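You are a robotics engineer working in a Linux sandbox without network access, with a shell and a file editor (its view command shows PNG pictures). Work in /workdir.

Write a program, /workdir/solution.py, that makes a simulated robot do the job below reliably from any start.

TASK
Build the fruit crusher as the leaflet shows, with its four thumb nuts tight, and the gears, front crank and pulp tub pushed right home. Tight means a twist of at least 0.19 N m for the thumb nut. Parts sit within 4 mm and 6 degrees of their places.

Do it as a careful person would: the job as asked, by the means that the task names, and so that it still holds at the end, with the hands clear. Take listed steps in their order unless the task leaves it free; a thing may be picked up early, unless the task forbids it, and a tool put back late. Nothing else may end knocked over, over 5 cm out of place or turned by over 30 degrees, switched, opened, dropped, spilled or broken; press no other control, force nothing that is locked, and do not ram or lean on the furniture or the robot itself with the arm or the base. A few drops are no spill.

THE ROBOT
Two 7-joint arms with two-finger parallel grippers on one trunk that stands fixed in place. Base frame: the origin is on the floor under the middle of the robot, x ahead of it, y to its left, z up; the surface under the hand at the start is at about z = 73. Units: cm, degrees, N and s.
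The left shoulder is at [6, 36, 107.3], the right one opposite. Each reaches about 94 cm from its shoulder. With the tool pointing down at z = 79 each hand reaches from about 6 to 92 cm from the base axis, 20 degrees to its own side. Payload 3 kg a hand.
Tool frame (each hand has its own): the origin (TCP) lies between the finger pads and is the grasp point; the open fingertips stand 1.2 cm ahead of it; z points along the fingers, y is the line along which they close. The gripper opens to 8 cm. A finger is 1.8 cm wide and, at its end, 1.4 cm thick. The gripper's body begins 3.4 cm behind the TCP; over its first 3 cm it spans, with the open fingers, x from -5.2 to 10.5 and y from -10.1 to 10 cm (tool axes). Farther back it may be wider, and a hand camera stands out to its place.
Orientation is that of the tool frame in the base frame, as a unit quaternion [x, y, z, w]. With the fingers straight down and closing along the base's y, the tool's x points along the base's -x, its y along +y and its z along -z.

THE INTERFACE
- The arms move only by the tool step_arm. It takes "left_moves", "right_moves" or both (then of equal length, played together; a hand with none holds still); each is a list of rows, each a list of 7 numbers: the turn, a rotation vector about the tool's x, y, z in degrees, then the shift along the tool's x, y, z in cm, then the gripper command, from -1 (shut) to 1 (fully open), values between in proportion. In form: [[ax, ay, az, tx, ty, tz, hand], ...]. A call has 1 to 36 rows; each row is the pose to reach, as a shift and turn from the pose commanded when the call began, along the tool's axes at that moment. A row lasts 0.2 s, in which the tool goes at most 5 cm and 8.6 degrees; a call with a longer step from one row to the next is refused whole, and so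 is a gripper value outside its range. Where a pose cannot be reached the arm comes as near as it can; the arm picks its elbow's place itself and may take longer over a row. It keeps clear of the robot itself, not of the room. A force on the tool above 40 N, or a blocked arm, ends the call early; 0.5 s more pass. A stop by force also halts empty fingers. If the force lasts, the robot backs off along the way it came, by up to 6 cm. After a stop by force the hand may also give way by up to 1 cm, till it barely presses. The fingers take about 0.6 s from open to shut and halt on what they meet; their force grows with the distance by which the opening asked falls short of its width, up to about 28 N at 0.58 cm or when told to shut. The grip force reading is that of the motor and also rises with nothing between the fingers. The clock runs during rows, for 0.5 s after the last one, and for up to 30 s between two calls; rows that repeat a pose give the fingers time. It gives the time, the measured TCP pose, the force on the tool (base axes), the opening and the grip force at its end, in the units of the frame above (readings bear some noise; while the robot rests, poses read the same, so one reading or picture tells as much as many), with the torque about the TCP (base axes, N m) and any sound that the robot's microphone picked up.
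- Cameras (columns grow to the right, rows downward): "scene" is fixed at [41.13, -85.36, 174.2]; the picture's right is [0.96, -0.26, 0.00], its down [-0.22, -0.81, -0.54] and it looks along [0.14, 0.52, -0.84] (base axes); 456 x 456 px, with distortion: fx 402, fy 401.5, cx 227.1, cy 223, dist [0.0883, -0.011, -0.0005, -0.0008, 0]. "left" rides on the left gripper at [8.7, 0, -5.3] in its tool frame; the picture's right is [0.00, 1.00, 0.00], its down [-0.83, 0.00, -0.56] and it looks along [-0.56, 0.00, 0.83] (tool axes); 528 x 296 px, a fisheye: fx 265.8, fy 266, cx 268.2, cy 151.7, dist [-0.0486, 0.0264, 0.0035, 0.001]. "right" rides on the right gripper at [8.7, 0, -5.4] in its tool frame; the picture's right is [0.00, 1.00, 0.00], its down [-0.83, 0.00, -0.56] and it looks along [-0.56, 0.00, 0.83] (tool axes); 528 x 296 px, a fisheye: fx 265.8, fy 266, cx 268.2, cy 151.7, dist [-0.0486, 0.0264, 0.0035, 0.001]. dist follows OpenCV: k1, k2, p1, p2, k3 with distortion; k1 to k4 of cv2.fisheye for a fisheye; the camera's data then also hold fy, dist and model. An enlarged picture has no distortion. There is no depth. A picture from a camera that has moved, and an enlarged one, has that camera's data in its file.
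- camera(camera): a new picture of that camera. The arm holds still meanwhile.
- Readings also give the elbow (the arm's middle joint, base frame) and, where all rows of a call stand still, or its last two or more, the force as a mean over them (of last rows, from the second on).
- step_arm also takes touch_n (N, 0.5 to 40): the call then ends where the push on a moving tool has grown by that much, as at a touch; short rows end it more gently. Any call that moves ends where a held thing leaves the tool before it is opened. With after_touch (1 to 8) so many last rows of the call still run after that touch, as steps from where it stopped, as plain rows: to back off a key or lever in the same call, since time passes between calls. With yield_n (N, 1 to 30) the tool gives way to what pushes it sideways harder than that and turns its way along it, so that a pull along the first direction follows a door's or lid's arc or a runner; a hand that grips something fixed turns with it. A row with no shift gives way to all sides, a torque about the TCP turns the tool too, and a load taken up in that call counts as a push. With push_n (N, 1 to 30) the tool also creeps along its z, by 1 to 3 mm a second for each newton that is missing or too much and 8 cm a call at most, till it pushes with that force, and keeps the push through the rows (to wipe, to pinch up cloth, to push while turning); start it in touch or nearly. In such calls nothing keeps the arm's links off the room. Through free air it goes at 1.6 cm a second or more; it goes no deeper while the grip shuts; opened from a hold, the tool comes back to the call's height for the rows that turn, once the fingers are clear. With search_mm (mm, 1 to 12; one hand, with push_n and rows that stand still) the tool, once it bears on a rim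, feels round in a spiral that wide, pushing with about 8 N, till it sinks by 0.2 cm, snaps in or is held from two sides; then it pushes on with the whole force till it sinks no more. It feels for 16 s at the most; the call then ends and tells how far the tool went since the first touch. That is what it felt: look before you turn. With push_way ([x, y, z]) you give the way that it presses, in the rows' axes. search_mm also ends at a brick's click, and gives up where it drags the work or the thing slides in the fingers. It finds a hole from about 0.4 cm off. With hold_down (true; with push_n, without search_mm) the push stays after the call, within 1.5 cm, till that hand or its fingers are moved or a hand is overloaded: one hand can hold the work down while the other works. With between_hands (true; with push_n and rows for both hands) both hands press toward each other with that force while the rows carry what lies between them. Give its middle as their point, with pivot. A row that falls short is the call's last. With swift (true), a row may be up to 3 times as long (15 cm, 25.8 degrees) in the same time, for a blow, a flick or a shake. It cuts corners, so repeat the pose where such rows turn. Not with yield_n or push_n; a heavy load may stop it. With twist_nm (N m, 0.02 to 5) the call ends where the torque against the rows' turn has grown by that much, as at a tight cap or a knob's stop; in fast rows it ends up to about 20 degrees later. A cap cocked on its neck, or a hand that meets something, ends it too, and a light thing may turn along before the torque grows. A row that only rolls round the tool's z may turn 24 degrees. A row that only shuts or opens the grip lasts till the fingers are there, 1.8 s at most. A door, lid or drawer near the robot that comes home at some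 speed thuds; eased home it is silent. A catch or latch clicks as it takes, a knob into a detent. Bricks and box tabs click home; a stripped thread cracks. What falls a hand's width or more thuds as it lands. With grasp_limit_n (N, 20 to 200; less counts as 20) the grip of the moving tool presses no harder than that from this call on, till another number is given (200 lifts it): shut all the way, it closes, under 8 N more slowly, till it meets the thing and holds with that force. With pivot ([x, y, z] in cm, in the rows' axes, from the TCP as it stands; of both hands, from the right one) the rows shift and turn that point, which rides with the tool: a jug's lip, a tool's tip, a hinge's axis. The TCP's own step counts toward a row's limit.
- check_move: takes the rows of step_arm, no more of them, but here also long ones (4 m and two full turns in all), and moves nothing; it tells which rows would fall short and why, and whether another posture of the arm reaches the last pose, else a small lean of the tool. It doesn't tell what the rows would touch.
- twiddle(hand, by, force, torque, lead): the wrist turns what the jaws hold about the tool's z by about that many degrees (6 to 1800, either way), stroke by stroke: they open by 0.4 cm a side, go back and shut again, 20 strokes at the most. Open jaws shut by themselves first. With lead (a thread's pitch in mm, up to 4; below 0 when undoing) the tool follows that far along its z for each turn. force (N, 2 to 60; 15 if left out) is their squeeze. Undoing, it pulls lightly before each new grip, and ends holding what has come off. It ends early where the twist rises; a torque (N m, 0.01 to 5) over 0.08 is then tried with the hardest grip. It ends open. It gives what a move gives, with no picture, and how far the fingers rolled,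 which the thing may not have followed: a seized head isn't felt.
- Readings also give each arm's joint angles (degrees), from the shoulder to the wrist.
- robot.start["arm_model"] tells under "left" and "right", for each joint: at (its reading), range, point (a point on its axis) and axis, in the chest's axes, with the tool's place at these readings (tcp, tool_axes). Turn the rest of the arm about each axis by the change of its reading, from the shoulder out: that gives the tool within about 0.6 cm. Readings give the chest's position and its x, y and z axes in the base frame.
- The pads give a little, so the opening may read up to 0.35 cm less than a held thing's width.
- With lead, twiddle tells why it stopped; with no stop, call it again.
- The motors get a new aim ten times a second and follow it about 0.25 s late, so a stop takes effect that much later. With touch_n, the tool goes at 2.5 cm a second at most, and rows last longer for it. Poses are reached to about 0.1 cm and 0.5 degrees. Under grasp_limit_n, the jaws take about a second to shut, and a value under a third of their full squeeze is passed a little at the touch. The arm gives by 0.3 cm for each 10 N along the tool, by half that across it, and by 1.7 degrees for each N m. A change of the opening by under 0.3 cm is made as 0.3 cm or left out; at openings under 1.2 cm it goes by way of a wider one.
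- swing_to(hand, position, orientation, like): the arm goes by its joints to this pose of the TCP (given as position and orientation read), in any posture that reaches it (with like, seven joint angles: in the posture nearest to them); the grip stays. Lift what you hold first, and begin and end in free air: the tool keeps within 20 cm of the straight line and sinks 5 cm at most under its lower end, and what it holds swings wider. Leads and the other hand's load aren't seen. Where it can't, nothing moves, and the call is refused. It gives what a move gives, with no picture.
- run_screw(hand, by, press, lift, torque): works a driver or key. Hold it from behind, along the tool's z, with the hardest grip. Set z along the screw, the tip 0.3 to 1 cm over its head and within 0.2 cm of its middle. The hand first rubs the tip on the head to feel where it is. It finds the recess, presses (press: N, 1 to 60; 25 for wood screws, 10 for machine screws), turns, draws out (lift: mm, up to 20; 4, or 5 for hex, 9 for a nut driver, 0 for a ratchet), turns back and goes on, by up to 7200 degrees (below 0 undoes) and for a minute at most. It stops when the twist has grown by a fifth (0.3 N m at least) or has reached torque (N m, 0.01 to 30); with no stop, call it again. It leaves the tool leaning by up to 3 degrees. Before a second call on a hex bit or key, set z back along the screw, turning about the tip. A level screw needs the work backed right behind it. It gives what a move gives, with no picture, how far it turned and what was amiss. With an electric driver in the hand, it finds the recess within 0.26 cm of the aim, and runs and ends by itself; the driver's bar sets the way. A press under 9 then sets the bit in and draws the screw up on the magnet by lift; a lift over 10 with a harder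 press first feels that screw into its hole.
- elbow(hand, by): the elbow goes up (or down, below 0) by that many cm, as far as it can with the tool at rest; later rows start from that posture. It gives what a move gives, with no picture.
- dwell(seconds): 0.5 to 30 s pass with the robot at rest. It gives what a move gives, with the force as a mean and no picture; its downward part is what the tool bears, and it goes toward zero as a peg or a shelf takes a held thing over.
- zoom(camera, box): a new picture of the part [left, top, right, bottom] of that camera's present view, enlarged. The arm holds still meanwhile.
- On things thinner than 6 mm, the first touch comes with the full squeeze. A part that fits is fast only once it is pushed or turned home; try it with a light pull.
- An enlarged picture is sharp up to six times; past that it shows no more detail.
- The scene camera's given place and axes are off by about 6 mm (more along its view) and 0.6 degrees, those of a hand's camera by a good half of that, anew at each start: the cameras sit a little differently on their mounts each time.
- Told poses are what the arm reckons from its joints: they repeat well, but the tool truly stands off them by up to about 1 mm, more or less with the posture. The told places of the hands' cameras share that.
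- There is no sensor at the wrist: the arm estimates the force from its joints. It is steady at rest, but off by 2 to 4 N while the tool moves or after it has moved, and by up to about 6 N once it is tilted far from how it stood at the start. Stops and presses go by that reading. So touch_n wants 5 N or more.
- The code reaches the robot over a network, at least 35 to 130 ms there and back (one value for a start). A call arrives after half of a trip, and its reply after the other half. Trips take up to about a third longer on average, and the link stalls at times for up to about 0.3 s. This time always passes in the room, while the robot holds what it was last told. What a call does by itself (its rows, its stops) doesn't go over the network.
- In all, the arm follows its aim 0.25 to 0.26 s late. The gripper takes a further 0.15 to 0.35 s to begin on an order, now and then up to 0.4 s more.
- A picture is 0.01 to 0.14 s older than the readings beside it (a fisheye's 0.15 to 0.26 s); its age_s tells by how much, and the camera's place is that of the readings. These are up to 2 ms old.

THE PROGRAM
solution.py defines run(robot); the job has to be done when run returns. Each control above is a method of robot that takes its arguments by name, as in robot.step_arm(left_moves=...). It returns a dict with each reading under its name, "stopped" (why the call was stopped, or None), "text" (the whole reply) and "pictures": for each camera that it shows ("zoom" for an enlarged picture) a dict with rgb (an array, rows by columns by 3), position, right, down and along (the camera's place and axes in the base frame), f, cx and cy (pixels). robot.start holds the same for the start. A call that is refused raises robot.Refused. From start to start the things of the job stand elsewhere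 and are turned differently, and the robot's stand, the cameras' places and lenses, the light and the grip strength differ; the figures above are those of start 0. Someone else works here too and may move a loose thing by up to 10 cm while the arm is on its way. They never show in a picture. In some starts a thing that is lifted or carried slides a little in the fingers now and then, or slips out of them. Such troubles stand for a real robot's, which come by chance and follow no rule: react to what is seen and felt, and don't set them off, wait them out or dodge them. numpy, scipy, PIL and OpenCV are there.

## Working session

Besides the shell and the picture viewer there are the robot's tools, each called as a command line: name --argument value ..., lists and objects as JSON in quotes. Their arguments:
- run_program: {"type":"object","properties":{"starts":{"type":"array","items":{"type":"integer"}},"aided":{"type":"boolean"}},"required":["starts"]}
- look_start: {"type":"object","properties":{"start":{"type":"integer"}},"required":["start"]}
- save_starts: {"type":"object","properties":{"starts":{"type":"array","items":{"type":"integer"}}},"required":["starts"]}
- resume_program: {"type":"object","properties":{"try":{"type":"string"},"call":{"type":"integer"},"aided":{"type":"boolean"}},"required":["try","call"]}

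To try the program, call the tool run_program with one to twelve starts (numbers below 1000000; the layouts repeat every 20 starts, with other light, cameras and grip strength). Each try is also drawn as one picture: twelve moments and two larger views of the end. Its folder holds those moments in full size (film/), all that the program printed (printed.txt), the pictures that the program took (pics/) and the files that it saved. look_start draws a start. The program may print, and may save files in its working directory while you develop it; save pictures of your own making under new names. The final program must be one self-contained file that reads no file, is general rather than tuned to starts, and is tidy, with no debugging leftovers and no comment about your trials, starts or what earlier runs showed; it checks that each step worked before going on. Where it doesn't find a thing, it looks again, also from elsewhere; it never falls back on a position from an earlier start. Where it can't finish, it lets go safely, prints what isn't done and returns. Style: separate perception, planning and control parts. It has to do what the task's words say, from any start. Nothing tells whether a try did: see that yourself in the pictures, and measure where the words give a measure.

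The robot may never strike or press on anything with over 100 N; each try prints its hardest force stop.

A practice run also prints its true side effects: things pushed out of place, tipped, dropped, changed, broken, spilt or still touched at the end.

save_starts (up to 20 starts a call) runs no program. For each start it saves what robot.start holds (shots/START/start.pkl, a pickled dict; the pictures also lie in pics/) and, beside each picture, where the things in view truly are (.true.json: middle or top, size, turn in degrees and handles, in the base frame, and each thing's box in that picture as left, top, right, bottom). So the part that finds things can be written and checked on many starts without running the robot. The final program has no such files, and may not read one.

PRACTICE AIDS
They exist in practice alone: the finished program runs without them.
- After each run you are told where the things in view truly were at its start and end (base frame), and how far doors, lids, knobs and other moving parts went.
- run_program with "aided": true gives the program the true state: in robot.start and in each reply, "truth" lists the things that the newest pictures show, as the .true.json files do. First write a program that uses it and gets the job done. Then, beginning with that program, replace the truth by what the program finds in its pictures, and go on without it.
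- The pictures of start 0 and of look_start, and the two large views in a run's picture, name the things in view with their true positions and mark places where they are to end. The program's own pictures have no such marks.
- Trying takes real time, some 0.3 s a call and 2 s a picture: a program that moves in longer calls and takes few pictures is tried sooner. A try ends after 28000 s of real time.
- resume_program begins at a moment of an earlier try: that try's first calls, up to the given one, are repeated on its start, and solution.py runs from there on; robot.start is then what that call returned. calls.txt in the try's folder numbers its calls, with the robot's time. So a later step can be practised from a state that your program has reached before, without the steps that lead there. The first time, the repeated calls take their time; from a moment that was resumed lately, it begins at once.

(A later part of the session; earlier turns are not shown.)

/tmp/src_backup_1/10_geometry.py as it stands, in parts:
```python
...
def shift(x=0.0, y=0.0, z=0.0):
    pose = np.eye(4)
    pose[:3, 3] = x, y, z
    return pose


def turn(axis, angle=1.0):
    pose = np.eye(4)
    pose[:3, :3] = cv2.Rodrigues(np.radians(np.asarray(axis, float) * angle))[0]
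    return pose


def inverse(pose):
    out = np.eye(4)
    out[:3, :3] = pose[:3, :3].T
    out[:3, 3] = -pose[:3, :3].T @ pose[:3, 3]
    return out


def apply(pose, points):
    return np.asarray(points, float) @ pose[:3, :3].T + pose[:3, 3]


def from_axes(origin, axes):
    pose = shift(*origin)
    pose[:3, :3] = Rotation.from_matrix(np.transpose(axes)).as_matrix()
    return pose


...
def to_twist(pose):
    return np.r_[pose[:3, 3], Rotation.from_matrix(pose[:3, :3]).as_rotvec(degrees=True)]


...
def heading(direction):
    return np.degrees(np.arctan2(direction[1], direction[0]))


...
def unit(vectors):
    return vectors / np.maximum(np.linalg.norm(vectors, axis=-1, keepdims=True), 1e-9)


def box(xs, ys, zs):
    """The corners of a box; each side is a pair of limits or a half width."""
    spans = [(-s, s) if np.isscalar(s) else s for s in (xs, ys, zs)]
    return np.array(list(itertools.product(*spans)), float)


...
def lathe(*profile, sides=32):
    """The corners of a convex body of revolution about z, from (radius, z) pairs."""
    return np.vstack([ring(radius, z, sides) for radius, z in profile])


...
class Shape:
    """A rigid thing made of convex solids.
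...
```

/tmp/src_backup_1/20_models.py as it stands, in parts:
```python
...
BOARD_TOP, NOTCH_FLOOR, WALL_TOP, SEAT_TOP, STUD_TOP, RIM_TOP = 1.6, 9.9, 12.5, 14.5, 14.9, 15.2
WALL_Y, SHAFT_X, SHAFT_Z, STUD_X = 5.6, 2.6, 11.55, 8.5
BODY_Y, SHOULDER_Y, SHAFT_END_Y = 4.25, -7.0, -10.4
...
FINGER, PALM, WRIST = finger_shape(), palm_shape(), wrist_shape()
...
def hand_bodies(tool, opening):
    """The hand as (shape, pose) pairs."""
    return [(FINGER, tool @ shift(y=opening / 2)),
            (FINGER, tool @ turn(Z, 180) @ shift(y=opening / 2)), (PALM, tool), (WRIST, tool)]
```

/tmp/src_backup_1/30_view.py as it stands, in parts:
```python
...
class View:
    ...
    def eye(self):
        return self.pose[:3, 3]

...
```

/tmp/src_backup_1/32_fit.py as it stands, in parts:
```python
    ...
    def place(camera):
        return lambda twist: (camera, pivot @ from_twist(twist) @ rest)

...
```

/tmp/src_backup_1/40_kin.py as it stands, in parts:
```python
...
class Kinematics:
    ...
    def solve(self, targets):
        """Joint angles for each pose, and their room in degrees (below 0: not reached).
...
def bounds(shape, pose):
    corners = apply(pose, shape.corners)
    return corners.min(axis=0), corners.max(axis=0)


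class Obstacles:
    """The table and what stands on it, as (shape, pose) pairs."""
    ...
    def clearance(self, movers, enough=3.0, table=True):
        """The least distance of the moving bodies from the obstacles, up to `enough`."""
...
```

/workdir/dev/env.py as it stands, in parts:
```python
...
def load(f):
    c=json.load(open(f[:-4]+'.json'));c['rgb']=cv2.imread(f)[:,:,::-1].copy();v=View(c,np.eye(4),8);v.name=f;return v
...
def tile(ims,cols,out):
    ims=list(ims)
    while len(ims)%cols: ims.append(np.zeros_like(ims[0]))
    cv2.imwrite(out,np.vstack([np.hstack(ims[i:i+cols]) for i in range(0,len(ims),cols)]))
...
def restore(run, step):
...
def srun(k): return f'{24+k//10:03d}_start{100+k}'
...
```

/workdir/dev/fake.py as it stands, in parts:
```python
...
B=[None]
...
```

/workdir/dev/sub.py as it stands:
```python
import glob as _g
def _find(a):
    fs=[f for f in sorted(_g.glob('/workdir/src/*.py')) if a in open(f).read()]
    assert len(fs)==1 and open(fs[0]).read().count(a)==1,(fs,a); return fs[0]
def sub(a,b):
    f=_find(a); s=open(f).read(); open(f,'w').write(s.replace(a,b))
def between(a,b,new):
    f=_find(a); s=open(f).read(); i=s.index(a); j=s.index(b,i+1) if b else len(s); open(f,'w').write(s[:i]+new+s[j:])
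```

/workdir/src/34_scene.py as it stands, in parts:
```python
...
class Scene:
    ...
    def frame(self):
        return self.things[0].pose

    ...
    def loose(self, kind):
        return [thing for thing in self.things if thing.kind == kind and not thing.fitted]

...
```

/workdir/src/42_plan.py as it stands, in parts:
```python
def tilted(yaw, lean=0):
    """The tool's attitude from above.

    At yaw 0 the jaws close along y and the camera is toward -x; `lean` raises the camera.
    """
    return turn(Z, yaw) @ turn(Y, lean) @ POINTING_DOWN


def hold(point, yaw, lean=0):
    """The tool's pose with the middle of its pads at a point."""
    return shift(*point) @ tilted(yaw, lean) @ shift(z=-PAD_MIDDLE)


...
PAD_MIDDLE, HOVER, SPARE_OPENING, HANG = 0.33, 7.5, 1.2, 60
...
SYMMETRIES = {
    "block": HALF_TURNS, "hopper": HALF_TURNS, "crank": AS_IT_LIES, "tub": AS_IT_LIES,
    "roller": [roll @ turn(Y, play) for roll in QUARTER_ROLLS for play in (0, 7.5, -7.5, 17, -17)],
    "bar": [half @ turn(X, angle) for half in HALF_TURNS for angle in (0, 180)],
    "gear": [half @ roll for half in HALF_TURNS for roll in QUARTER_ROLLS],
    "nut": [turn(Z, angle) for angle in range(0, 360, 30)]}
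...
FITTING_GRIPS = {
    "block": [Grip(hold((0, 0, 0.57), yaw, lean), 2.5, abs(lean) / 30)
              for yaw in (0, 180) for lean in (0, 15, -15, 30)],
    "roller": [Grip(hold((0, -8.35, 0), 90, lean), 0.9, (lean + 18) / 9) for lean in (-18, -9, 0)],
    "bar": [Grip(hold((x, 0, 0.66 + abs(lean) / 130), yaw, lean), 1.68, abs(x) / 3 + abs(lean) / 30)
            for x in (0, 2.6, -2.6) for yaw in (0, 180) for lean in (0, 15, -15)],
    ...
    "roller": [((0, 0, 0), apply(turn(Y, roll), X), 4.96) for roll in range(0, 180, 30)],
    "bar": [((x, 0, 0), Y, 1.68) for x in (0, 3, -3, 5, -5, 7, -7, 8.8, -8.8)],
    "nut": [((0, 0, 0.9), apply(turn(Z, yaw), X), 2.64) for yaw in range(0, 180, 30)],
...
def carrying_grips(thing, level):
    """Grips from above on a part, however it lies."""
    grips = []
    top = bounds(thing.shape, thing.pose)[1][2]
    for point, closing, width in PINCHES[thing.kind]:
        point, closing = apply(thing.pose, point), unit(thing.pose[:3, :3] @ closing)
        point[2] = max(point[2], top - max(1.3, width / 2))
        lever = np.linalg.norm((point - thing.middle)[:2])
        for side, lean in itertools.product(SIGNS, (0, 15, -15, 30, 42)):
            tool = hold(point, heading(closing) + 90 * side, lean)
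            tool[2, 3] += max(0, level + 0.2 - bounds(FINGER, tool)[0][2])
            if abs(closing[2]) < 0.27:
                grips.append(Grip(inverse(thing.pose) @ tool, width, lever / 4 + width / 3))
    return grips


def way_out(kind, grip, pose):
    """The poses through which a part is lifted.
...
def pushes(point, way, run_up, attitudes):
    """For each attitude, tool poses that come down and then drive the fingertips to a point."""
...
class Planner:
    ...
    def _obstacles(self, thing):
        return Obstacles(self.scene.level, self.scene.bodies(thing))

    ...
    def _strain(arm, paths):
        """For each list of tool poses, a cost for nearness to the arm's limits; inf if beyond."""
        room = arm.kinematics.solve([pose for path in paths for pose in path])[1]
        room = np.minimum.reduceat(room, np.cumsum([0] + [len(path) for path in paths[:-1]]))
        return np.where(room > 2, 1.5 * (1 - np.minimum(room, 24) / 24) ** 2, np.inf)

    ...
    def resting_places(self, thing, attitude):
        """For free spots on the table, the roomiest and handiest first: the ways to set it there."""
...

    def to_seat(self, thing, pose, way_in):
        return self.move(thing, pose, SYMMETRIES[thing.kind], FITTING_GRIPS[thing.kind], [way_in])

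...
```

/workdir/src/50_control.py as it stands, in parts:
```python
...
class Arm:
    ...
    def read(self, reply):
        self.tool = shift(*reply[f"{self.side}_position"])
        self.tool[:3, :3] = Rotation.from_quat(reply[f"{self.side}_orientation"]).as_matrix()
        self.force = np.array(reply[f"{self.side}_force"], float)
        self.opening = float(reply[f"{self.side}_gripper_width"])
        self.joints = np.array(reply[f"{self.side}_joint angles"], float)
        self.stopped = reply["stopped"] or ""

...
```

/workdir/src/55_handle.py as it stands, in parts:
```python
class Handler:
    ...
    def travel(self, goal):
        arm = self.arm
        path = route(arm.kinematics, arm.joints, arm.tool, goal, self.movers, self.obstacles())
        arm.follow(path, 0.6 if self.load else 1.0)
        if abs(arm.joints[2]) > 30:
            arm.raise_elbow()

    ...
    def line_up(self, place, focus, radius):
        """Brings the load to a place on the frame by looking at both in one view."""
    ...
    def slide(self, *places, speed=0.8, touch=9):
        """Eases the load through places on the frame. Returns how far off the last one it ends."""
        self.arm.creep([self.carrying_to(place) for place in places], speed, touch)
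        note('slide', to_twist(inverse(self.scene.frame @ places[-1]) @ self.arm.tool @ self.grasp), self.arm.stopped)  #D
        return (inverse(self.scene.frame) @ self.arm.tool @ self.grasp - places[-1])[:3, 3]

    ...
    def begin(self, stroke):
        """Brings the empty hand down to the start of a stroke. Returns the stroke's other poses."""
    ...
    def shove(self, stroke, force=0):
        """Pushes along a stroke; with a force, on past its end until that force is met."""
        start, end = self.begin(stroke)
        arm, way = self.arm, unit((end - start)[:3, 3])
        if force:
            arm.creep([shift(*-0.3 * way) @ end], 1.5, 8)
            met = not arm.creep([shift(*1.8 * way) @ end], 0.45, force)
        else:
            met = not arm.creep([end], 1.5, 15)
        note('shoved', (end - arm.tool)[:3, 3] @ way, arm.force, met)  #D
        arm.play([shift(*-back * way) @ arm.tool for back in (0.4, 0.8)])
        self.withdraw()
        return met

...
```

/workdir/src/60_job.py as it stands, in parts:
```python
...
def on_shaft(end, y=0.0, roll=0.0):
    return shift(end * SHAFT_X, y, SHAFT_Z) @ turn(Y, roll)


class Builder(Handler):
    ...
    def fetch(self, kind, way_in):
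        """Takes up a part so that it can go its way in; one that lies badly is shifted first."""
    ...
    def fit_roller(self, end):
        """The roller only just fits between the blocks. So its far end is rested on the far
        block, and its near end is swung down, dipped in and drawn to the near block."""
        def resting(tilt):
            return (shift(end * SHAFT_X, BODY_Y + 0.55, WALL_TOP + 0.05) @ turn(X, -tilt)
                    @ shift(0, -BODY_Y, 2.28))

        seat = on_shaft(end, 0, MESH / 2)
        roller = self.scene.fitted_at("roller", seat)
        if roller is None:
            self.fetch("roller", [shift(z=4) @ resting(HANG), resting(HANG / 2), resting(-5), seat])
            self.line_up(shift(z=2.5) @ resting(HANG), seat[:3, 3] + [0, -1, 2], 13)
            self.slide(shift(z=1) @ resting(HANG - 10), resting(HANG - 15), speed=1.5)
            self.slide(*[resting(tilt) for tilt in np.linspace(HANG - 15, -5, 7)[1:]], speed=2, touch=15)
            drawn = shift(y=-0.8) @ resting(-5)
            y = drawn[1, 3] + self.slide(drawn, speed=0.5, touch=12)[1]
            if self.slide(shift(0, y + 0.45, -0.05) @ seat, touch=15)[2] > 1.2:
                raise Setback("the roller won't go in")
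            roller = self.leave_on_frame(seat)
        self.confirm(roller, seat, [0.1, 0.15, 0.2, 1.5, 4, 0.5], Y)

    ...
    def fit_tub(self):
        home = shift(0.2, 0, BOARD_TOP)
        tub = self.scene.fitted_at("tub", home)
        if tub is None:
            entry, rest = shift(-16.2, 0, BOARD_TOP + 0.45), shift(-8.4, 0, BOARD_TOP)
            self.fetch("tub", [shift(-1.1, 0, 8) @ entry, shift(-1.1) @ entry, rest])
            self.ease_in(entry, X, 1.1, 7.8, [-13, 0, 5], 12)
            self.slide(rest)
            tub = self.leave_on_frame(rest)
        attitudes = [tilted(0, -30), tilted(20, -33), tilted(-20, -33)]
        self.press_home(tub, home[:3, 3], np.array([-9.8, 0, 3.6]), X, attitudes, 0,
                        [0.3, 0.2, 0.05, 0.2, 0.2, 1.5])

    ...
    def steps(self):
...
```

```bash
cd /workdir && python3 - <<'EOF'
exec(open('/workdir/dev/sub.py').read())
sub('''        arm = self.arm
        start, end = self.begin(stroke)
        way = unit((end - start)[:3, 3])
''','''        start, end = self.begin(stroke)
        arm, way = self.arm, unit((end - start)[:3, 3])
''')
EOF
cat >> dev/env.py <<'EOF'
def why(b,thing,tools,opening):
    out=[]
    for a in (b.left,b.right):
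        J,r=a.kinematics.solve(tools); out.append(f'{a.side[0]}{r.round().astype(int)}')
    worst={}
    for tool in tools:
        for nm,body in zip(('fin','fin','palm','wrist'),hand_bodies(tool,opening)):
            h=bounds(*body)[0][2]-b.scene.level
            if h<(0 if nm=='fin' else .5): worst[nm,'table']=h
            for t in b.scene.things:
                if t is not thing:
                    c=Obstacles(0,[(t.shape,t.pose)]).clearance([body],.2,False)
                    if c<.2: worst[nm,t.kind]=min(c,worst.get((nm,t.kind),9))
    return ' '.join(out)+' '+' '.join(f'{a}-{k}:{c:.1f}' for (a,k),c in worst.items())
EOF
cat > /tmp/w.py <<'EOF'
__name__='x'
exec(open('/workdir/dev/fake.py').read())
def upto(k,n):
    b=restore(srun(k),1); b.__class__=Dry; B[0]=b; b.extra=[]
    for name,f,*a in b.steps()[1:n]:
        try: f(*a)
        except Setback as e: b.load=None
    return b
b=upto(2,4); t=b.scene.loose('block')[0]; print('layout2 block',to_twist(inverse(b.scene.frame)@t.pose).round(1))
for g in carrying_grips(t,b.scene.level):
    T=t.pose@g.pose; print(g.width,round(heading(T[:3,1])),T[:3,2].round(1),why(b,t,[T,T@shift(z=-3),T@shift(z=-7.5),shift(z=5)@T,shift(z=10)@T],g.width+1.2))
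b=upto(9,8); t=b.scene.loose('bar')[0]; print('layout9 bar',to_twist(inverse(b.scene.frame)@t.pose).round(1))
for g in carrying_grips(t,b.scene.level):
    T=t.pose@g.pose
    if T[0,3]<46: print(T[:2,3].round(1),round(heading(T[:3,1])),T[:3,2].round(1),why(b,t,[T,T@shift(z=-3),T@shift(z=-7.5),shift(z=5)@T,shift(z=10)@T],g.width+1.2))
print([len(p) for p in b.planner.resting_places(t,np.eye(4))])
EOF
python3 /tmp/w.py | cut -c1-170
```

```text
layout2 block [   1.3   12.5    1.4   -0.     0.  -140.8]
2.5 129 [ 0.  0. -1.] l[25 25 25 25 25] r[40 40 40 40 40] fin-frame:-0.6 palm-frame:-2.2 palm-block:-1.3 wrist-frame:-1.2 wrist-block:-0.7
2.5 129 [-0.2 -0.2 -1. ] l[40 40 40 40 40] r[40 40 40 40 40] fin-frame:-0.6 palm-frame:-1.5 wrist-frame:-0.7 wrist-tub:-0.5 wrist-block:-0.7
2.5 129 [ 0.2  0.2 -1. ] l[6 6 6 6 6] r[31 33 37 37 40] fin-frame:-0.5 palm-frame:-2.5 palm-block:-2.7 wrist-frame:-1.7 wrist-block:-1.8 fin-block:-0.1
2.5 129 [-0.4 -0.3 -0.9] l[40 40 40 40 40] r[40 40 40 40 40] fin-frame:-0.6 palm-frame:-0.9 wrist-tub:-1.3 wrist-block:0.2
2.5 129 [-0.5 -0.4 -0.7] l[40 40 40 40 40] r[40 40 29 40 40] fin-frame:-0.6 palm-frame:-0.9 palm-tub:-1.0 wrist-tub:-1.1
2.5 -51 [-0. -0. -1.] l[40 40 40 40 40] r[19 19 19 19 19] fin-frame:-0.6 palm-frame:-2.2 palm-block:-1.3 wrist-block:0.0
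2.5 -51 [ 0.2  0.2 -1. ] l[40 40 40 40 40] r[30 31 28 28 24] fin-frame:-0.5 palm-frame:-2.5 palm-block:-2.7 wrist-frame:-1.7 wrist-block:-1.8 fin-block:-0.1
2.5 -51 [-0.2 -0.2 -1. ] l[40 40 40 40 40] r[17 17 17 17 17] fin-frame:-0.6 palm-frame:-1.5 wrist-tub:-0.6
2.5 -51 [ 0.4  0.3 -0.9] l[40 40 40 40 40] r[ 7  8 10 12 10] fin-frame:-0.9 palm-frame:-2.6 palm-block:-2.9 wrist-frame:-5.3 wrist-block:-3.7 fin-block:-0.2
2.5 -51 [ 0.5  0.4 -0.7] l[40 40 40 40 40] r[-99 -99 -99 -99 -99] fin-frame:-0.9 palm-frame:-2.9 palm-block:-2.8 wrist-frame:-7.2 wrist-block:-3.9 fin-block:-0.4
3.3 39 [ 0. -0. -1.] l[40 40 40 40 40] r[10 10 10 10 10] fin-frame:-0.8 palm-frame:-1.9 palm-tub:0.1 palm-block:-2.2 wrist-frame:-0.5 wrist-block:-0.3
3.3 39 [-0.2  0.2 -1. ] l[40 40 40 40 40] r[40 40 38 39 35] fin-frame:-0.8 palm-frame:-2.4 palm-tub:-0.1 palm-block:-2.6 wrist-frame:-4.1 wrist-block:-1.7 fin-block:-0.5
3.3 39 [ 0.2 -0.2 -1. ] l[30 33 37 36 40] r[6 6 6 6 6] fin-frame:-0.7 palm-frame:-0.9 palm-tub:-0.5 palm-block:-0.9
3.3 39 [-0.3  0.4 -0.9] l[40 40 40 40 40] r[40 40 40 40 40] fin-frame:-0.9 palm-frame:-2.8 palm-tub:-0.1 palm-block:-2.9 wrist-frame:-6.0 wrist-block:-2.6 fin-block:-0.5
3.3 39 [-0.4  0.5 -0.7] l[40 40 40 40 40] r[40 40 40 40 40] fin-frame:-0.9 palm-frame:-2.9 palm-tub:0.0 palm-block:-2.9 wrist-frame:-5.6 wrist-block:-2.4 fin-block:-0.2
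3.3 -141 [-0.  0. -1.] l[6 6 6 6 6] r[40 40 40 40 40] fin-frame:-0.8 palm-frame:-1.9 palm-tub:0.1 palm-block:-2.2 wrist-frame:-1.2 wrist-block:-0.2
3.3 -141 [ 0.2 -0.2 -1. ] l[  6 -31   6   6   6] r[40 40 40 40 40] fin-frame:-0.7 palm-frame:-0.9 palm-tub:-0.5 palm-block:-0.9 wrist-frame:-1.0 wrist-block:-0.2
3.3 -141 [-0.2  0.2 -1. ] l[7 7 6 6 6] r[40 40 40 40 40] fin-frame:-0.8 palm-frame:-2.4 palm-tub:-0.1 palm-block:-2.6 wrist-frame:-4.1 wrist-block:-1.7 fin-block:-0.5
3.3 -141 [ 0.3 -0.4 -0.9] l[  5   6 -26   6   1] r[40 40 40 40 40] fin-frame:-0.7 palm-frame:-0.6 palm-tub:-1.1 wrist-frame:-0.8 wrist-block:-0.2 palm-block:0.2
3.3 -141 [ 0.4 -0.5 -0.7] l[-99 -99 -44 -45 -37] r[40 40 40 40 40] fin-frame:-0.7 palm-frame:0.1 palm-tub:-1.6
3.3 39 [ 0. -0. -1.] l[40 40 40 40 40] r[8 8 8 8 8] fin-frame:0.1 palm-frame:-0.9 palm-tub:0.1 palm-block:-0.5
3.3 39 [-0.2  0.2 -1. ] l[40 40 40 40 40] r[40 39 37 37 33] fin-frame:0.1 palm-frame:-2.1 palm-tub:-0.4 palm-block:-2.4 wrist-frame:-2.3 wrist-block:-1.9
3.3 39 [ 0.2 -0.2 -1. ] l[27 32 36 34 40] r[6 6 6 6 6] fin-frame:0.1 palm-frame:-0.2 palm-tub:-0.4
3.3 39 [-0.3  0.4 -0.9] l[40 40 40 40 40] r[40 40 40 40 40] fin-frame:-0.8 palm-frame:-2.8 palm-tub:-0.7 palm-block:-2.9 wrist-frame:-5.8 wrist-block:-3.5 fin-block:-0.6
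3.3 39 [-0.4  0.5 -0.7] l[40 40 40 40 40] r[40 40 40 40 40] fin-frame:-0.8 palm-frame:-2.9 palm-tub:-0.7 palm-block:-2.9 wrist-frame:-6.7 wrist-block:-3.7 fin-block:-0.4
3.3 -141 [-0.  0. -1.] l[6 6 6 6 6] r[40 40 40 40 40] fin-frame:0.1 palm-frame:-0.9 palm-tub:0.1 palm-block:-0.5 wrist-frame:-1.2 wrist-block:-0.2
3.3 -141 [ 0.2 -0.2 -1. ] l[  6 -22   6   6   6] r[40 40 40 40 40] fin-frame:0.1 palm-frame:-0.2 palm-tub:-0.4 wrist-frame:-0.8 wrist-block:-0.2
3.3 -141 [-0.2  0.2 -1. ] l[7 6 6 6 6] r[40 40 40 40 40] fin-frame:0.1 palm-frame:-2.1 palm-tub:-0.4 palm-block:-2.4 wrist-frame:-2.3 wrist-block:-1.9
3.3 -141 [ 0.3 -0.4 -0.9] l[  3   4 -28   6  -4] r[40 40 40 40 40] fin-frame:0.1 palm-tub:-1.0 wrist-block:0.2
3.3 -141 [ 0.4 -0.5 -0.7] l[-99 -99 -44 -44 -38] r[40 40 40 40 40] fin-frame:0.1 palm-tub:-1.6
4.14 76 [ 0. -0. -1.] l[40 40 40 40 40] r[40 40 40 40 40] fin-frame:-0.8 palm-frame:-2.6 palm-tub:0.1 palm-block:-1.8 wrist-block:0.0
4.14 76 [-0.3  0.1 -1. ] l[40 40 40 40 40] r[40 40 40 40 40] fin-frame:-0.8 palm-frame:-2.4 palm-tub:-0.4 palm-block:-2.6 wrist-frame:-1.9 wrist-block:-0.9 fin-block:-0.3
4.14 76 [ 0.3 -0.1 -1. ] l[24 30 40 38 40] r[ 6  8 12 12 18] fin-frame:-0.8 palm-frame:-2.1 palm-tub:0.1 palm-block:-2.5 wrist-frame:-0.0 wrist-block:-0.1 wrist-nut:0.1
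4.14 76 [-0.5  0.1 -0.9] l[40 40 40 40 40] r[40 40 40 40 40] fin-tub:-0.1 fin-frame:-0.7 palm-frame:-2.5 palm-tub:-1.1 palm-block:-2.8 wrist-frame:-3.7 wrist-block:-0.7 f
4.14 76 [-0.6  0.2 -0.7] l[40 40 40 40 40] r[40 40 40 40 40] fin-tub:-0.1 fin-frame:-0.9 palm-frame:-2.8 palm-tub:-1.7 palm-block:-2.6 wrist-frame:-3.9 fin-block:0.1
4.14 -104 [-0.  0. -1.] l[40 40 40 40 40] r[40 40 40 40 40] fin-frame:-0.8 palm-frame:-2.6 palm-tub:0.1 palm-block:-1.8 wrist-block:0.0
4.14 -104 [ 0.3 -0.1 -1. ] l[37 38 40 39 40] r[40 40 40 40 40] fin-frame:-0.8 palm-frame:-2.1 palm-tub:0.1 palm-block:-2.5 wrist-frame:-0.0 wrist-block:-0.1
4.14 -104 [-0.3  0.1 -1. ] l[30 31 31 31 32] r[40 40 40 40 40] fin-frame:-0.8 palm-frame:-2.4 palm-tub:-0.4 palm-block:-2.6 wrist-frame:-1.9 wrist-block:-0.9 fin-block:-0
4.14 -104 [ 0.5 -0.1 -0.9] l[-8 -5  2  3 17] r[36 40 40 40 40] fin-frame:-0.7 palm-frame:-2.2 palm-tub:-0.1 palm-block:-2.5 wrist-frame:-0.8 wrist-block:0.1
4.14 -104 [ 0.6 -0.2 -0.7] l[-24 -22 -18 -18 -11] r[24 27 32 28 34] fin-frame:-0.7 palm-frame:-2.2 palm-tub:-0.2 palm-block:-2.4 wrist-frame:-0.6
4.14 2 [ 0. -0. -1.] l[40 40 40 40 40] r[6 6 6 6 6] wrist-frame:0.2 wrist-block:-0.0
4.14 2 [-0.   0.3 -1. ] l[40 40 40 40 40] r[16 13  7  8  6] palm-frame:-0.3 palm-block:-0.7 wrist-frame:-2.7 wrist-block:-2.0
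4.14 2 [ 0.  -0.3 -1. ] l[39 40 40 40 40] r[  6   6 -20   6 -21] wrist-tub:-0.6
4.14 2 [-0.   0.5 -0.9] l[40 40 40 40 40] r[27 30 36 35 37] palm-frame:-2.6 palm-block:-2.8 wrist-frame:-4.5 wrist-block:-3.1 fin-frame:-0.4 fin-block:-0.5
4.14 2 [-0.   0.7 -0.7] l[40 40 40 40 40] r[12 15 20 17 24] palm-frame:-2.6 palm-block:-2.7 wrist-frame:-4.6 wrist-block:-3.2 fin-frame:-0.9 fin-block:-0.4
4.14 -178 [ 0.  0. -1.] l[6 6 6 6 6] r[40 40 40 40 40] wrist-frame:-0.9 wrist-block:-1.2
4.14 -178 [ 0.  -0.3 -1. ] l[24 20 12 14  6] r[40 40 40 40 40] wrist-frame:-1.3 wrist-block:-1.3
4.14 -178 [-0.   0.3 -1. ] l[  6   6   6   6 -20] r[40 40 40 40 40] palm-frame:-0.3 palm-block:-0.7 wrist-frame:-2.7 wrist-block:-2.0
4.14 -178 [ 0.  -0.5 -0.9] l[21 25 32 29 39] r[40 40 40 40 40] palm-tub:-0.5 wrist-frame:-0.9 wrist-tub:-0.1 wrist-block:-0.9
4.14 -178 [ 0.  -0.7 -0.7] l[ 9 12 18 14 21] r[40 40 40 40 40] palm-tub:-1.7 palm-nut:-0.3 wrist-tub:-1.3 fin-tub:-0.1
layout9 bar [ -4.3 -13.8   0.4   0.2  -0.1 162.4]
[ 45.9 -17.1] 72 [ 0.2 -0.1 -1. ] l[40 40 40 40 40] r[ 6  6  6  6 19] fin-frame:-0.7 palm-frame:-2.6 wrist-frame:-1.9
[ 45.9 -17.1] -108 [ 0.2 -0.1 -1. ] l[40 40 40 40 40] r[28 37 40 40 40] fin-frame:-0.7 palm-frame:-2.6 wrist-frame:-1.9
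[ 45.8 -17. ] -108 [ 0.5 -0.2 -0.9] l[38 39 40 40 40] r[ 0  5 14 10 23] fin-frame:-0.7 palm-frame:-2.3 wrist-frame:-0.3
[ 45.8 -17. ] -108 [ 0.6 -0.2 -0.7] l[10 11 13 16 23] r[-6 -2  5  0  8] fin-frame:-0.7 palm-frame:-1.5
[ 44.1 -16.5] 72 [ 0. -0. -1.] l[40 40 40 40 40] r[40 40 40 40 40] fin-frame:-0.7 palm-frame:-2.6 wrist-frame:-2.3
[ 44.2 -16.5] 72 [-0.2  0.1 -1. ] l[40 40 40 40 40] r[40 40 40 40 40] fin-frame:-0.8 palm-frame:-2.5 palm-roller:-1.2 palm-block:-0.8 wrist-frame:-1.6 wrist-roller:-1.1 w
[ 44.  -16.4] 72 [ 0.2 -0.1 -1. ] l[40 40 40 40 40] r[ 6  6  6  6 16] fin-frame:-0.7 palm-frame:-1.8 wrist-frame:-1.3
[ 44.3 -16.5] 72 [-0.5  0.2 -0.9] l[38 34 26 40 40] r[40 40 40 40 40] fin-frame:-0.7 palm-frame:-2.4 palm-roller:-2.2 palm-block:-2.5 wrist-frame:-0.6 wrist-roller:-2.5 w
[ 44.3 -16.5] 72 [-0.6  0.2 -0.7] l[ 15  -7 -99  21  23] r[40 40 40 40 40] fin-frame:-0.8 palm-frame:-2.4 palm-roller:-1.8 palm-block:-2.5 wrist-frame:-0.6 wrist-roller:-
[ 44.1 -16.5] -108 [-0. -0. -1.] l[40 40 40 40 40] r[40 40 40 40 40] fin-frame:-0.7 palm-frame:-2.6 wrist-frame:-2.3
[ 44.  -16.4] -108 [ 0.2 -0.1 -1. ] l[40 40 40 40 40] r[25 35 40 40 40] fin-frame:-0.7 palm-frame:-1.8 wrist-frame:-1.3
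[ 44.2 -16.5] -108 [-0.2  0.1 -1. ] l[40 40 40 40 40] r[36 38 40 40 40] fin-frame:-0.8 palm-frame:-2.5 palm-roller:-1.2 palm-block:-0.8 wrist-frame:-1.6 wrist-roller:-1.1
[ 43.9 -16.4] -108 [ 0.5 -0.2 -0.9] l[35 36 40 40 40] r[ 0  6 15 10 23] fin-frame:-0.7 palm-frame:-0.7
[ 43.9 -16.4] -108 [ 0.6 -0.2 -0.7] l[ 9 10 12 14 21] r[-4  0  7  1  9] fin-frame:-0.7 palm-frame:0.1
[ 42.4 -15.9] 72 [ 0. -0. -1.] l[40 40 40 40 40] r[39 40 40 40 40] fin-frame:0.0 palm-frame:-1.6 wrist-frame:-1.9
[ 42.5 -15.9] 72 [-0.2  0.1 -1. ] l[40 40 40 40 40] r[40 40 40 40 40] fin-frame:-0.1 palm-frame:-2.5 wrist-frame:-2.2 wrist-roller:-1.0 wrist-block:-0.8 palm-roller:0.2
[ 42.3 -15.9] 72 [ 0.2 -0.1 -1. ] l[37 39 40 40 40] r[ 6  6  6  6 13] fin-frame:-0.1 palm-frame:-0.1 wrist-frame:-0.2
[ 42.5 -16. ] 72 [-0.5  0.2 -0.9] l[40 40 34 40 40] r[40 40 40 40 40] fin-frame:-0.1 palm-frame:-2.6 palm-roller:-1.2 palm-block:-2.0 wrist-frame:-1.3 wrist-roller:-3.1 w
[ 42.6 -16. ] 72 [-0.6  0.2 -0.7] l[ 26  17 -99  30  32] r[40 40 40 40 40] fin-frame:-0.3 palm-frame:-2.4 palm-roller:-2.8 palm-block:-2.3 wrist-frame:-0.9 wrist-roller:-
[ 42.4 -15.9] -108 [-0. -0. -1.] l[40 40 40 40 40] r[39 40 40 40 40] fin-frame:0.0 palm-frame:-1.6 wrist-frame:-1.9
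[ 42.3 -15.9] -108 [ 0.2 -0.1 -1. ] l[40 40 40 40 40] r[23 32 40 40 40] fin-frame:-0.1 palm-frame:-0.1 wrist-frame:-0.2
[ 42.5 -15.9] -108 [-0.2  0.1 -1. ] l[40 40 40 40 40] r[36 38 40 40 40] fin-frame:-0.1 palm-frame:-2.5 wrist-frame:-2.2 wrist-roller:-1.0 wrist-block:-0.8 palm-roller:0.2
[ 42.2 -15.9] -108 [ 0.5 -0.2 -0.9] l[32 34 38 40 40] r[ 1  6 16 11 24] fin-frame:-0.1
[ 42.2 -15.9] -108 [ 0.6 -0.2 -0.7] l[ 7  9 12 13 20] r[-3  1  9  3 11] fin-frame:-0.1
[2, 2, 2, 0, 0, 2, 0, 0, 0, 6, 4, 2, 2, 2, 0, 6, 0, 6, 6, 4, 6, 6, 6, 0, 4, 0, 2, 0, 0, 0, 8, 0, 0, 0, 2, 0, 0, 2, 0, 4]
```

```bash
cd /workdir && cat >> dev/fake.py <<'EOF'
def upto(k,n):
    b=restore(srun(k),1); b.__class__=Dry; B[0]=b; b.extra=[]
    for name,f,*a in b.steps()[1:n]:
        try: f(*a)
        except Setback as e: b.load=None
    return b
EOF
cat > /tmp/w.py <<'EOF'
__name__='x'
exec(open('/workdir/dev/fake.py').read())
b=upto(12,19); t=[t for t in b.scene.things if t.kind=='tub'][0]
print(b.left.kinematics.low,b.left.kinematics.high)
for roll in (0,15,-15,30,-30):
    p=[b.scene.frame@q for q in pushes(np.array([-9.6,0,5.2]),X,9.3,[turn(X,roll)@tilted(0,-30)])[0]]
    print(roll,why(b,t,p,0))
    for a in (b.left,b.right): print('   ',*a.kinematics.solve(p)[0].round().astype(int)[[0,2]])
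b=upto(17,5)
def resting(tilt,end=1): return (shift(end * SHAFT_X, BODY_Y + 0.55, WALL_TOP + 0.05) @ turn(X, -tilt) @ shift(0, -BODY_Y, 2.28))
goal=[b.scene.frame@p for p in [shift(z=4) @ resting(HANG), resting(HANG / 2), resting(-5), on_shaft(1,0,-7.5)]]
for g in FITTING_GRIPS['roller']:
    print('put',why(b,None,[p@g.pose for p in goal],1.2), b.right.kinematics.solve([goal[0]@g.pose])[0].round())
for t in b.scene.loose('roller'):
  g=FITTING_GRIPS['roller'][0]
  for s in SYMMETRIES['roller'][:5]:
    T=t.pose@s@g.pose; L=way_out('roller',g,t.pose@s)[-1]@g.pose
    print(T[:3,3].round(),T[:3,2].round(2),why(b,t,[T,T@shift(z=-7.5),L,shift(z=5)@L],2.1))
EOF
python3 /tmp/w.py | cut -c1-170
```

```text
[-164.  -99. -164.    6. -164.  -33. -209.] [164.  99. 164. 174. 164. 179. 119.]
0 l[  6 -24   6] r[-27 -13 -20] 
    [142  29 -67 152 -15  10  94] [112  38 -50 143 -23   0  94]
    [  60    1    0  160  -83   26 -221] [  47   17    0  147 -103   22 -214]
15 l[6 6 6] r[ -4 -16 -26] 
    [131  25 -56 143 -24  32  94] [104  33 -41 135 -33  23  94]
    [  56    1    0  159 -118   19 -185] [  46   17    0  145 -140   18 -172]
-15 l[-2  3 -4] r[-13   6   6] 
    [  64   10    0  147 -100   21 -196] [  53   24   -1  134 -118   17 -188]
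    [ 67   4   0 156 -61  39 117] [116  33 -57 151 -35  10  94]
30 l[6 6 6] r[-37 -42 -99] wrist-frame:-1.1 wrist-bar:-0.4
    [104  22 -27 132 -33  54  94] [ 83  32 -18 125 -42  48  94]
    [  58    0    1  161 -151   24 -144] [ 62  24 -10 161   8 -33  55]
-30 l[-22 -28 -99] r[6 6 6] wrist-frame:-1.1 wrist-bar:-0.4
    [  64   10    0  147 -136   22 -155] [ 83  34 -20 149  13 -33  66]
    [133  17 -58 150 -33  44  94] [101  28 -40 142 -43  34  94]
put l[-99 -99 -99 -99] r[-99  40  40  40]  [[ 28.  62.  -0.  32. -37. 104. -66.]]
put l[  7 -99 -99 -99] r[-99  36  40  40]  [[ 29.  63.  -0.  35. -44. 107. -65.]]
put l[ 14 -99 -99 -99] r[-99  31  40  40]  [[ 31.  65.  -0.  35. -52. 110. -65.]]
[ 86. -52.  77.] [-0.19  0.27 -0.94] l[-99 -99 -99 -99] r[-99 -99  22  20] 
[ 86. -52.  77.] [-0.31  0.25 -0.92] l[-99 -99 -99 -99] r[-99 -99  -7 -99] palm-leaflet:0.2
[ 86. -52.  77.] [-0.07  0.3  -0.95] l[-99 -99 -99 -99] r[-99 -99  35  34] 
[ 86. -52.  77.] [-0.45  0.21 -0.86] l[-99 -99 -99 -99] r[-99 -99 -99 -99] palm-leaflet:-0.7
[ 86. -52.  77.] [ 0.08  0.33 -0.94] l[-99 -99 -99 -99] r[-99 -99  40  40] 
[ 78. -54.  77.] [ 0.05  0.33 -0.94] l[-99 -99 -99 -99] r[36 37 40 40] 
[ 78. -54.  77.] [-0.07  0.3  -0.95] l[-99 -99 -99 -99] r[25 21 40 40] 
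[ 78. -54.  77.] [ 0.17  0.35 -0.92] l[-99 -99 -99 -99] r[40 40 40 40] 
[ 78. -54.  77.] [-0.22  0.27 -0.94] l[-99 -99 -99 -99] r[ -6 -99  40  40] 
[ 78. -54.  77.] [ 0.32  0.39 -0.87] l[-99 -99 -99 -99] r[35 35 36 40] 
```

```bash
cd /workdir && python3 - <<'EOF'
exec(open('/workdir/dev/sub.py').read())
sub('''        attitudes = [tilted(0, -30), tilted(20, -33), tilted(-20, -33)]
''','''        attitudes = [turn(X, roll) @ tilted(0, -30) for roll in (0, 10, -10, 18, -18)]
''')
sub('''(0, 15, -15, 30, 42)):
            tool = hold(point''','''(0, 7, -7, 15, -15, 22, -22, 30, 42)):
            tool = hold(point''')
sub('''(0, 3, -3, 5, -5, 7, -7, 8.8, -8.8)''','''(0, 3, -3, 5, -5, 7, -7, 8.5, -8.5, 9.2, -9.2)''')
sub('''            self.fetch("roller", [shift(z=4) @ resting(HANG), resting(HANG / 2), resting(-5), seat])
            self.line_up(shift(z=2.5) @ resting(HANG), seat[:3, 3] + [0, -1, 2], 13)
            self.slide(shift(z=1) @ resting(HANG - 10), resting(HANG - 15), speed=1.5)
            self.slide(*[resting(tilt) for tilt in np.linspace(HANG - 15, -5, 7)[1:]], speed=2, touch=15)
''','''            hang = next((tilt for tilt in range(HANG, 30, -8)
                         if self.planner.reaches("roller", shift(z=6) @ resting(tilt + 5))), 30)
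            self.fetch("roller", [shift(z=4) @ resting(hang), resting(hang / 2), resting(-5), seat])
            self.line_up(shift(z=2.5) @ resting(hang), seat[:3, 3] + [0, -1, 2], 13)
            self.slide(shift(z=1) @ resting(hang - 10), resting(hang - 15), speed=1.5)
            self.slide(*[resting(tilt) for tilt in np.linspace(hang - 15, -5, 7)[1:]], speed=2, touch=15)
''')
sub('''    def to_seat(self, thing, pose, way_in):''','''    def reaches(self, kind, place):
        """Whether an arm can hold a part, in the usual grip, at a place on the frame."""
        tool = self.scene.frame @ place @ FITTING_GRIPS[kind][0].pose
        return any(np.isfinite(self._strain(arm, [[tool]])[0]) for arm in self.arms)

    def to_seat(self, thing, pose, way_in):''')
EOF
(python3 dev/fake.py 2 9 1 3 > /tmp/a.txt 2>&1 & python3 dev/fake.py 17 12 18 10 > /tmp/b.txt 2>&1; wait); cat /tmp/a.txt /tmp/b.txt
```

```text
2 24s blo:R-2.3 blo:R-1.3 blo:R-0.3 blo:L3.7~,R-0.4 rol:R6.4 rol:R8.1 bar:L1.9 bar:L4.3~,R-1.0 nut:R-3.1 nut:R-2.5 nut:R-0.3 nut:R2.6 gea:R8.5,sR1.3 gea:R9.2,sR1.7 cra:L7.3,sR0.6 dow: hop:L-4.1 tub:L-0.5,sL1.7
9 17s blo:L-4.2 blo:R-2.3 blo:R-1.0 blo:R2.8 rol:R6.4 rol:R6.7 bar:R0.6 bar:R6.3~,R2.2 nut:L-4.1 nut:R-1.7 nut:R-1.5 nut:R-1.2 gea:R7.9,sR1.3 gea:R8.5,sR1.7 cra:L6.2,sR0.6,FAIL(the crank is not right home) dow: hop:L-4.2 tub:R-1.2,sL1.6,[unreach 1/11],[jump j1 61]
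1 11s blo:R-0.7 blo:R0.5 blo:R1.6 blo:R2.3 rol:R7.9 rol:R8.1 bar:R4.3 bar:R6.6 nut:R-2.8 nut:L-2.4 nut:R-1.4 nut:R0.3 gea:R9.1,sR1.3 gea:R9.8,sR1.7 cra:R7.1,sR0.6 dow: hop:L-2.7 tub:R0.4,sL1.6
3 16s blo:L-1.5 blo:R-0.3 blo:L2.0 blo:L4.6~,R-0.1 rol:R7.0 rol:R7.0 bar:R1.9 bar:R3.6 nut:L-3.3 nut:R-2.2 nut:R-2.8 nut:R-1.8 gea:R7.5,sR1.3 gea:R8.2,sR1.7 cra:R5.7,sR0.6 dow: hop:L-3.7 tub:R-0.5,sL1.6
17 20s blo:R0.3 blo:L-1.0,[unreach 1/11] blo:L2.7~,R-0.6 blo:R4.3~,R4.8 rol:FAIL(no roller can be brought to its place) rol:R8.0 bar:R3.4 bar:FAIL(no bar can be brought to its place) nut:R1.3 nut:L-2.3 nut:R-1.4 nut:R-0.6 gea:R8.6,sR0.0 gea:R9.3,sR1.7 cra:R6.1,sR0.6 dow: hop:L-0.8 tub:R0.5,sL1.0
12 37s blo:R-1.8 blo:L1.5 blo:L3.9~,L1.3 blo:R2.3~,R1.4 rol:R6.7 rol:R6.9 bar:R3.4 bar:L4.7~,L0.8 nut:R-3.1 nut:R-2.2 nut:R-1.1 nut:R-1.1 gea:R5.1~,[unreach 1/11],[jump j3 67],[unreach 3/7],[jump j3 68],[unreach 1/15],R2.2,sR1.3 gea:R8.9,sR1.7 cra:L5.4,sR0.6 dow: hop:L-4.1 tub:R2.1~,L-1.0,sL1.7,[unreach 1/8],[jump j1 71]
18 23s blo:R-1.7 blo:R-1.0 blo:L4.6 blo:R3.2~,R-1.3 rol:R8.5 rol:R8.9 bar:L3.7 bar:L5.1~,L2.5 nut:R-1.2 nut:R-0.8 nut:R-0.1 nut:L1.4 gea:R10.3,sR1.3 gea:R10.1,sR1.7 cra:R3.2~,R2.3,sR0.6 dow: hop:R-1.7 tub:L1.3,sL1.6
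10 17s blo:L-4.3 blo:L-2.4 blo:L-0.4,[unreach 9/19] blo:R0.5 rol:R6.3 rol:R6.4 bar:R3.4 bar:R5.0~,R1.7 nut:R-4.1 nut:R-3.3 nut:R-2.5 nut:L-1.6 gea:R7.8,sR1.3 gea:R8.1,sR1.7 cra:R5.3,sR0.6 dow: hop:L-3.9 tub:R-1.3,sL1.6,[unreach 1/11],[jump j1 61]
```

```bash
cd /workdir && cat > /tmp/w.py <<'EOF'
__name__='x'
exec(open('/workdir/dev/fake.py').read())
b=upto(17,5)
def resting(tilt,end=1): return (shift(end * SHAFT_X, BODY_Y + 0.55, WALL_TOP + 0.05) @ turn(X, -tilt) @ shift(0, -BODY_Y, 2.28))
g=FITTING_GRIPS['roller'][0]
for z in (2.5,4,6):
    T=[b.scene.frame@shift(z=z)@resting(t)@g.pose for t in range(30,70,5)]; J,r=b.right.kinematics.solve(T); print(z,r.round(),J[:,3].round())
for t in b.scene.loose('roller'):
    for g in carrying_grips(t,b.scene.level):
        T=t.pose@g.pose
        if abs(T[1,2])<.15: print(T[:3,3].round(1),round(heading(T[:3,1])),T[:3,2].round(1),why(b,t,[T,T@shift(z=-7.5),shift(z=10)@T],g.width+1.2))
EOF
python3 /tmp/w.py | cut -c1-170
```

```text
2.5 [ 39.  35.  30.  25.  18.   8. -99. -99.] [72. 68. 63. 58. 51. 41. 21. 35.]
4 [ 38.  34.  29.  23.  16.   5. -99. -99.] [71. 67. 62. 56. 49. 38. 32. 35.]
6 [ 36.  32.  27.  21.  13.  -3. -99. -99.] [69. 65. 60. 54. 46. 30. 37. 35.]
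[ 84.3 -44.   76.9] -167 [-0.  0. -1.] l[-99 -99 -99] r[16 21 21] 
[ 84.3 -43.9  76.9] -167 [ 0.  -0.1 -1. ] l[-99 -99 -99] r[21 27 26] 
[ 84.3 -44.   76.9] -167 [-0.   0.1 -1. ] l[-99 -99 -99] r[ 8 11 15] 
[ 84.3 -44.   76.9] 13 [-0. -0. -1.] l[-99 -99 -99] r[16 21 21] 
[ 84.3 -44.   76.9] 13 [-0.   0.1 -1. ] l[-99 -99 -99] r[ 8 11 15] 
[ 84.3 -43.9  76.9] 13 [ 0.  -0.1 -1. ] l[-99 -99 -99] r[21 26 26] 
[ 76.  -45.8  76.9] -167 [-0.  0. -1.] l[-99 -99 -99] r[40 40 40] 
[ 76.  -45.8  76.9] -167 [ 0.  -0.1 -1. ] l[-99 -99 -99] r[40 40 40] 
[ 76.  -45.9  76.9] -167 [-0.   0.1 -1. ] l[-99 -99 -99] r[40 40 40] 
[ 76.  -45.8  76.9] 13 [-0. -0. -1.] l[-99 -99 -99] r[35 35 35] 
[ 76.  -45.9  76.9] 13 [-0.   0.1 -1. ] l[-99 -99 -99] r[40 40 40] 
[ 76.  -45.8  76.9] 13 [ 0.  -0.1 -1. ] l[-99 -99 -99] r[26 26 27] 
```

```bash
cd /workdir && python3 - <<'EOF'
exec(open('/workdir/dev/sub.py').read())
between('''    def reaches(self, kind, place):''','''    def to_seat(''','''    def reaches(self, kind, *places):
        """Whether one arm can hold a part, in the usual grip, at all these places on the frame."""
        path = [self.scene.frame @ place @ FITTING_GRIPS[kind][0].pose for place in places]
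        return any(np.isfinite(self._strain(arm, [path])[0]) for arm in self.arms)

''')
sub('''shift(z=6) @ resting(tilt + 5))), 30)''','''shift(z=6) @ resting(tilt + 5), seat)), 30)''')
EOF
python3 dev/fake.py 17
cat > /tmp/w.py <<'EOF'
__name__='x'
exec(open('/workdir/dev/fake.py').read())
b=upto(17,8); t=b.scene.loose('bar')[0]; place=inverse(b.scene.frame)@t.pose; print(to_twist(place).round(1))
seat=shift(0,-WALL_Y,13); way_in=[b.scene.frame@shift(z=z)@seat for z in (4.5,1.4)]
side=1 if place[1,1]<0 else -1
for d in (1.5,2.5,3.5,4.5,5.5,6.5):
    p=t.pose@shift(y=side*d); m=b.planner.to_seat(t,p,way_in); T=p@FITTING_GRIPS['bar'][0].pose
    print(d,b.planner._obstacles(t).clearance([(t.shape,p)],1,False),m and m.cost,why(b,t,[T,T@shift(z=-3),T@shift(z=-7.5)],2.9))
way=side*place[:3,1]; d=4
for lean in (0,15,30,42):
  for yaw,sg in ((0,1),(180,-1)):
    for op in (7,2):
      P=[b.scene.frame@q for q in pushes(apply(place,[0,side*(d-1.2),0])-.2*Z,way,d+1,[tilted(heading(way)+yaw,sg*lean)])[0]]
      print(lean,yaw,op,why(b,t,P,op))
EOF
python3 /tmp/w.py | cut -c1-190
```

```text
17 21s blo:R0.3 blo:L-1.0,[unreach 1/11] blo:L2.7~,R-0.6 blo:R4.3~,R4.8 rol:R8.0 rol:R10.1 bar:R5.0 bar:FAIL(no bar can be brought to its place) nut:R1.3 nut:L-2.3 nut:R-1.4 nut:R-0.6 gea:R8.6,sR1.3 gea:R9.3,sR1.7 cra:R6.1,sR0.6 dow: hop:L-0.8 tub:R0.5,sL1.0
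[  4.8 -14.5   0.4   0.2  -0.1 179.7]
1.5 1 None l[-99 -99 -99] r[18 18 18] palm-frame:-0.6 palm-roller:-1.0 palm-block:-1.0
2.5 1 3.933505481016447 l[-99 -99 -99] r[18 18 18] palm-roller:-0.8 palm-block:0.0
3.5 1 3.649671802887476 l[-99 -99 -99] r[17 17 17] palm-roller:-0.6
4.5 1 None l[-99 -99 -99] r[16 16 16] palm-roller:-0.3
5.5 0.2451758289226671 None l[-99 -99 -99] r[15 15 15] fin-roller rack:-0.5 palm-roller:-0.1
6.5 -0.44009793707191647 None l[-99 -99 -99] r[14 14 14] fin-roller rack:-0.6
0 0 7 l[-99 -99 -99] r[ 6  6 10] palm-roller:-1.6 wrist-frame:-2.2 wrist-roller:-1.4 wrist-block:-0.9
0 0 2 l[-99 -99 -99] r[ 6  6 10] palm-roller:-1.6 wrist-frame:-2.2 wrist-roller:-1.4 wrist-block:-0.9
0 180 7 l[-99 -99 -99] r[40 37 38] palm-roller:-1.6 wrist-frame:-2.2 wrist-roller:-1.1 wrist-block:-0.9
0 180 2 l[-99 -99 -99] r[40 37 38] palm-roller:-1.6 wrist-frame:-2.2 wrist-roller:-1.1 wrist-block:-0.9
15 0 7 l[-99 -99 -99] r[22 23 27] palm-roller:0.1 wrist-frame:-0.8 wrist-roller:-1.3 wrist-block:-0.9
15 0 2 l[-99 -99 -99] r[22 23 27] palm-roller:0.1 wrist-frame:-0.8 wrist-roller:-1.3 wrist-block:-0.9
15 180 7 l[-99 -99 -99] r[40 38 38] palm-roller:0.1 wrist-roller:-0.4 wrist-roller rack:-0.0
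15 180 2 l[-99 -99 -99] r[40 38 38] palm-roller:0.1 wrist-roller:-0.4 wrist-roller rack:-0.0
30 0 7 l[-99 -99 -99] r[36 36 36] wrist-frame:-0.6 wrist-roller:0.1 wrist-block:-0.9 wrist-roller rack:-0.7
30 0 2 l[-99 -99 -99] r[36 36 36] wrist-frame:-0.6 wrist-roller:0.1 wrist-block:-0.9 wrist-roller rack:-0.7
30 180 7 l[-99 -99 -99] r[40 36 36] wrist-roller:0.2 wrist-table:0.2 wrist-roller rack:-0.8
30 180 2 l[-99 -99 -99] r[40 36 36] wrist-roller:0.2 wrist-table:0.2 wrist-roller rack:-0.8
42 0 7 l[-99 -99 -99] r[38 33 32] wrist-roller:0.2 palm-roller rack:-0.1 wrist-roller rack:-1.2
42 0 2 l[-99 -99 -99] r[38 33 32] wrist-roller:0.2 palm-roller rack:-0.1 wrist-roller rack:-1.2
42 180 7 l[-99 -99 -99] r[38 33 32] wrist-roller rack:-1.4 wrist-table:-2.2 palm-roller rack:-0.1
42 180 2 l[-99 -99 -99] r[38 33 32] wrist-roller rack:-1.4 wrist-table:-2.2 palm-roller rack:-0.1
```

```bash
cd /workdir && cat > /tmp/w.py <<'EOF'
exec(open('/workdir/dev/env.py').read())
ims=[]
W2=Shape([box((6.9, 10.8), 1.5, (-4.6, -8.7)), box((3, 8), 1, (-7, -11)), box((-5.2, -2.5), 2.2, (-4.1, -8.4)),
  lathe((4.0,-10.3),(4.8,-11.3),(4.8,-16),(5.5,-19),(5.5,-29),sides=12), box(2.6,8.8,(-12,-15))])
for k in (12,15,17,13,19,0,3,6):
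    s=pickle.load(open(f'/workdir/shots/{k}/start.pkl','rb')); c=s['pictures']['scene']
    cam=from_axes(c['position'],[c[x] for x in ('right','down','along')]); sc=4
    im=cv2.resize(np.asarray(c['rgb'])[:,:,::-1],None,fx=sc,fy=sc,interpolation=cv2.INTER_CUBIC); raw=im.copy()
    K=np.array([[c['f'],0,c['cx']],[0,c.get('fy',c['f']),c['cy']],[0,0,1]]); D=np.array(c.get('dist',[0]*5),float)
    P=lambda p:(cv2.projectPoints(apply(inverse(cam),p),np.zeros(3),np.zeros(3),K,D)[0].reshape(-1,2)+.5)*sc
    best=None
    for side in ('left','right'):
        T=shift(*s[side+'_position']); T[:3,:3]=Rotation.from_quat(s[side+'_orientation']).as_matrix()
        for sh,col in ((PALM,(0,255,0)),(W2,(255,0,255))):
            for so in sh.solids: cv2.polylines(im,[cv2.convexHull(P(apply(T,so)).astype(np.int32))],True,col,1,cv2.LINE_AA)
        m=P(apply(T,[[0,0,-12]]))[0]; d=np.linalg.norm(T[:3,3]-cam[:3,3])
        if (m>50).all() and (m<im.shape[0]-50).all() and (best is None or d<best[0]): best=(d,m)
    if best:
        r=int(20*c['f']*sc/best[0]); x,y=best[1].astype(int); p=cv2.copyMakeBorder(im,r,r,r,r,0)
        ims.append(cv2.resize(p[y:y+2*r,x:x+2*r],(440,440),interpolation=cv2.INTER_AREA))
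tile(ims,4,'/workdir/view/w.png')
EOF
python3 /tmp/w.py
```

```text
(no output)
```

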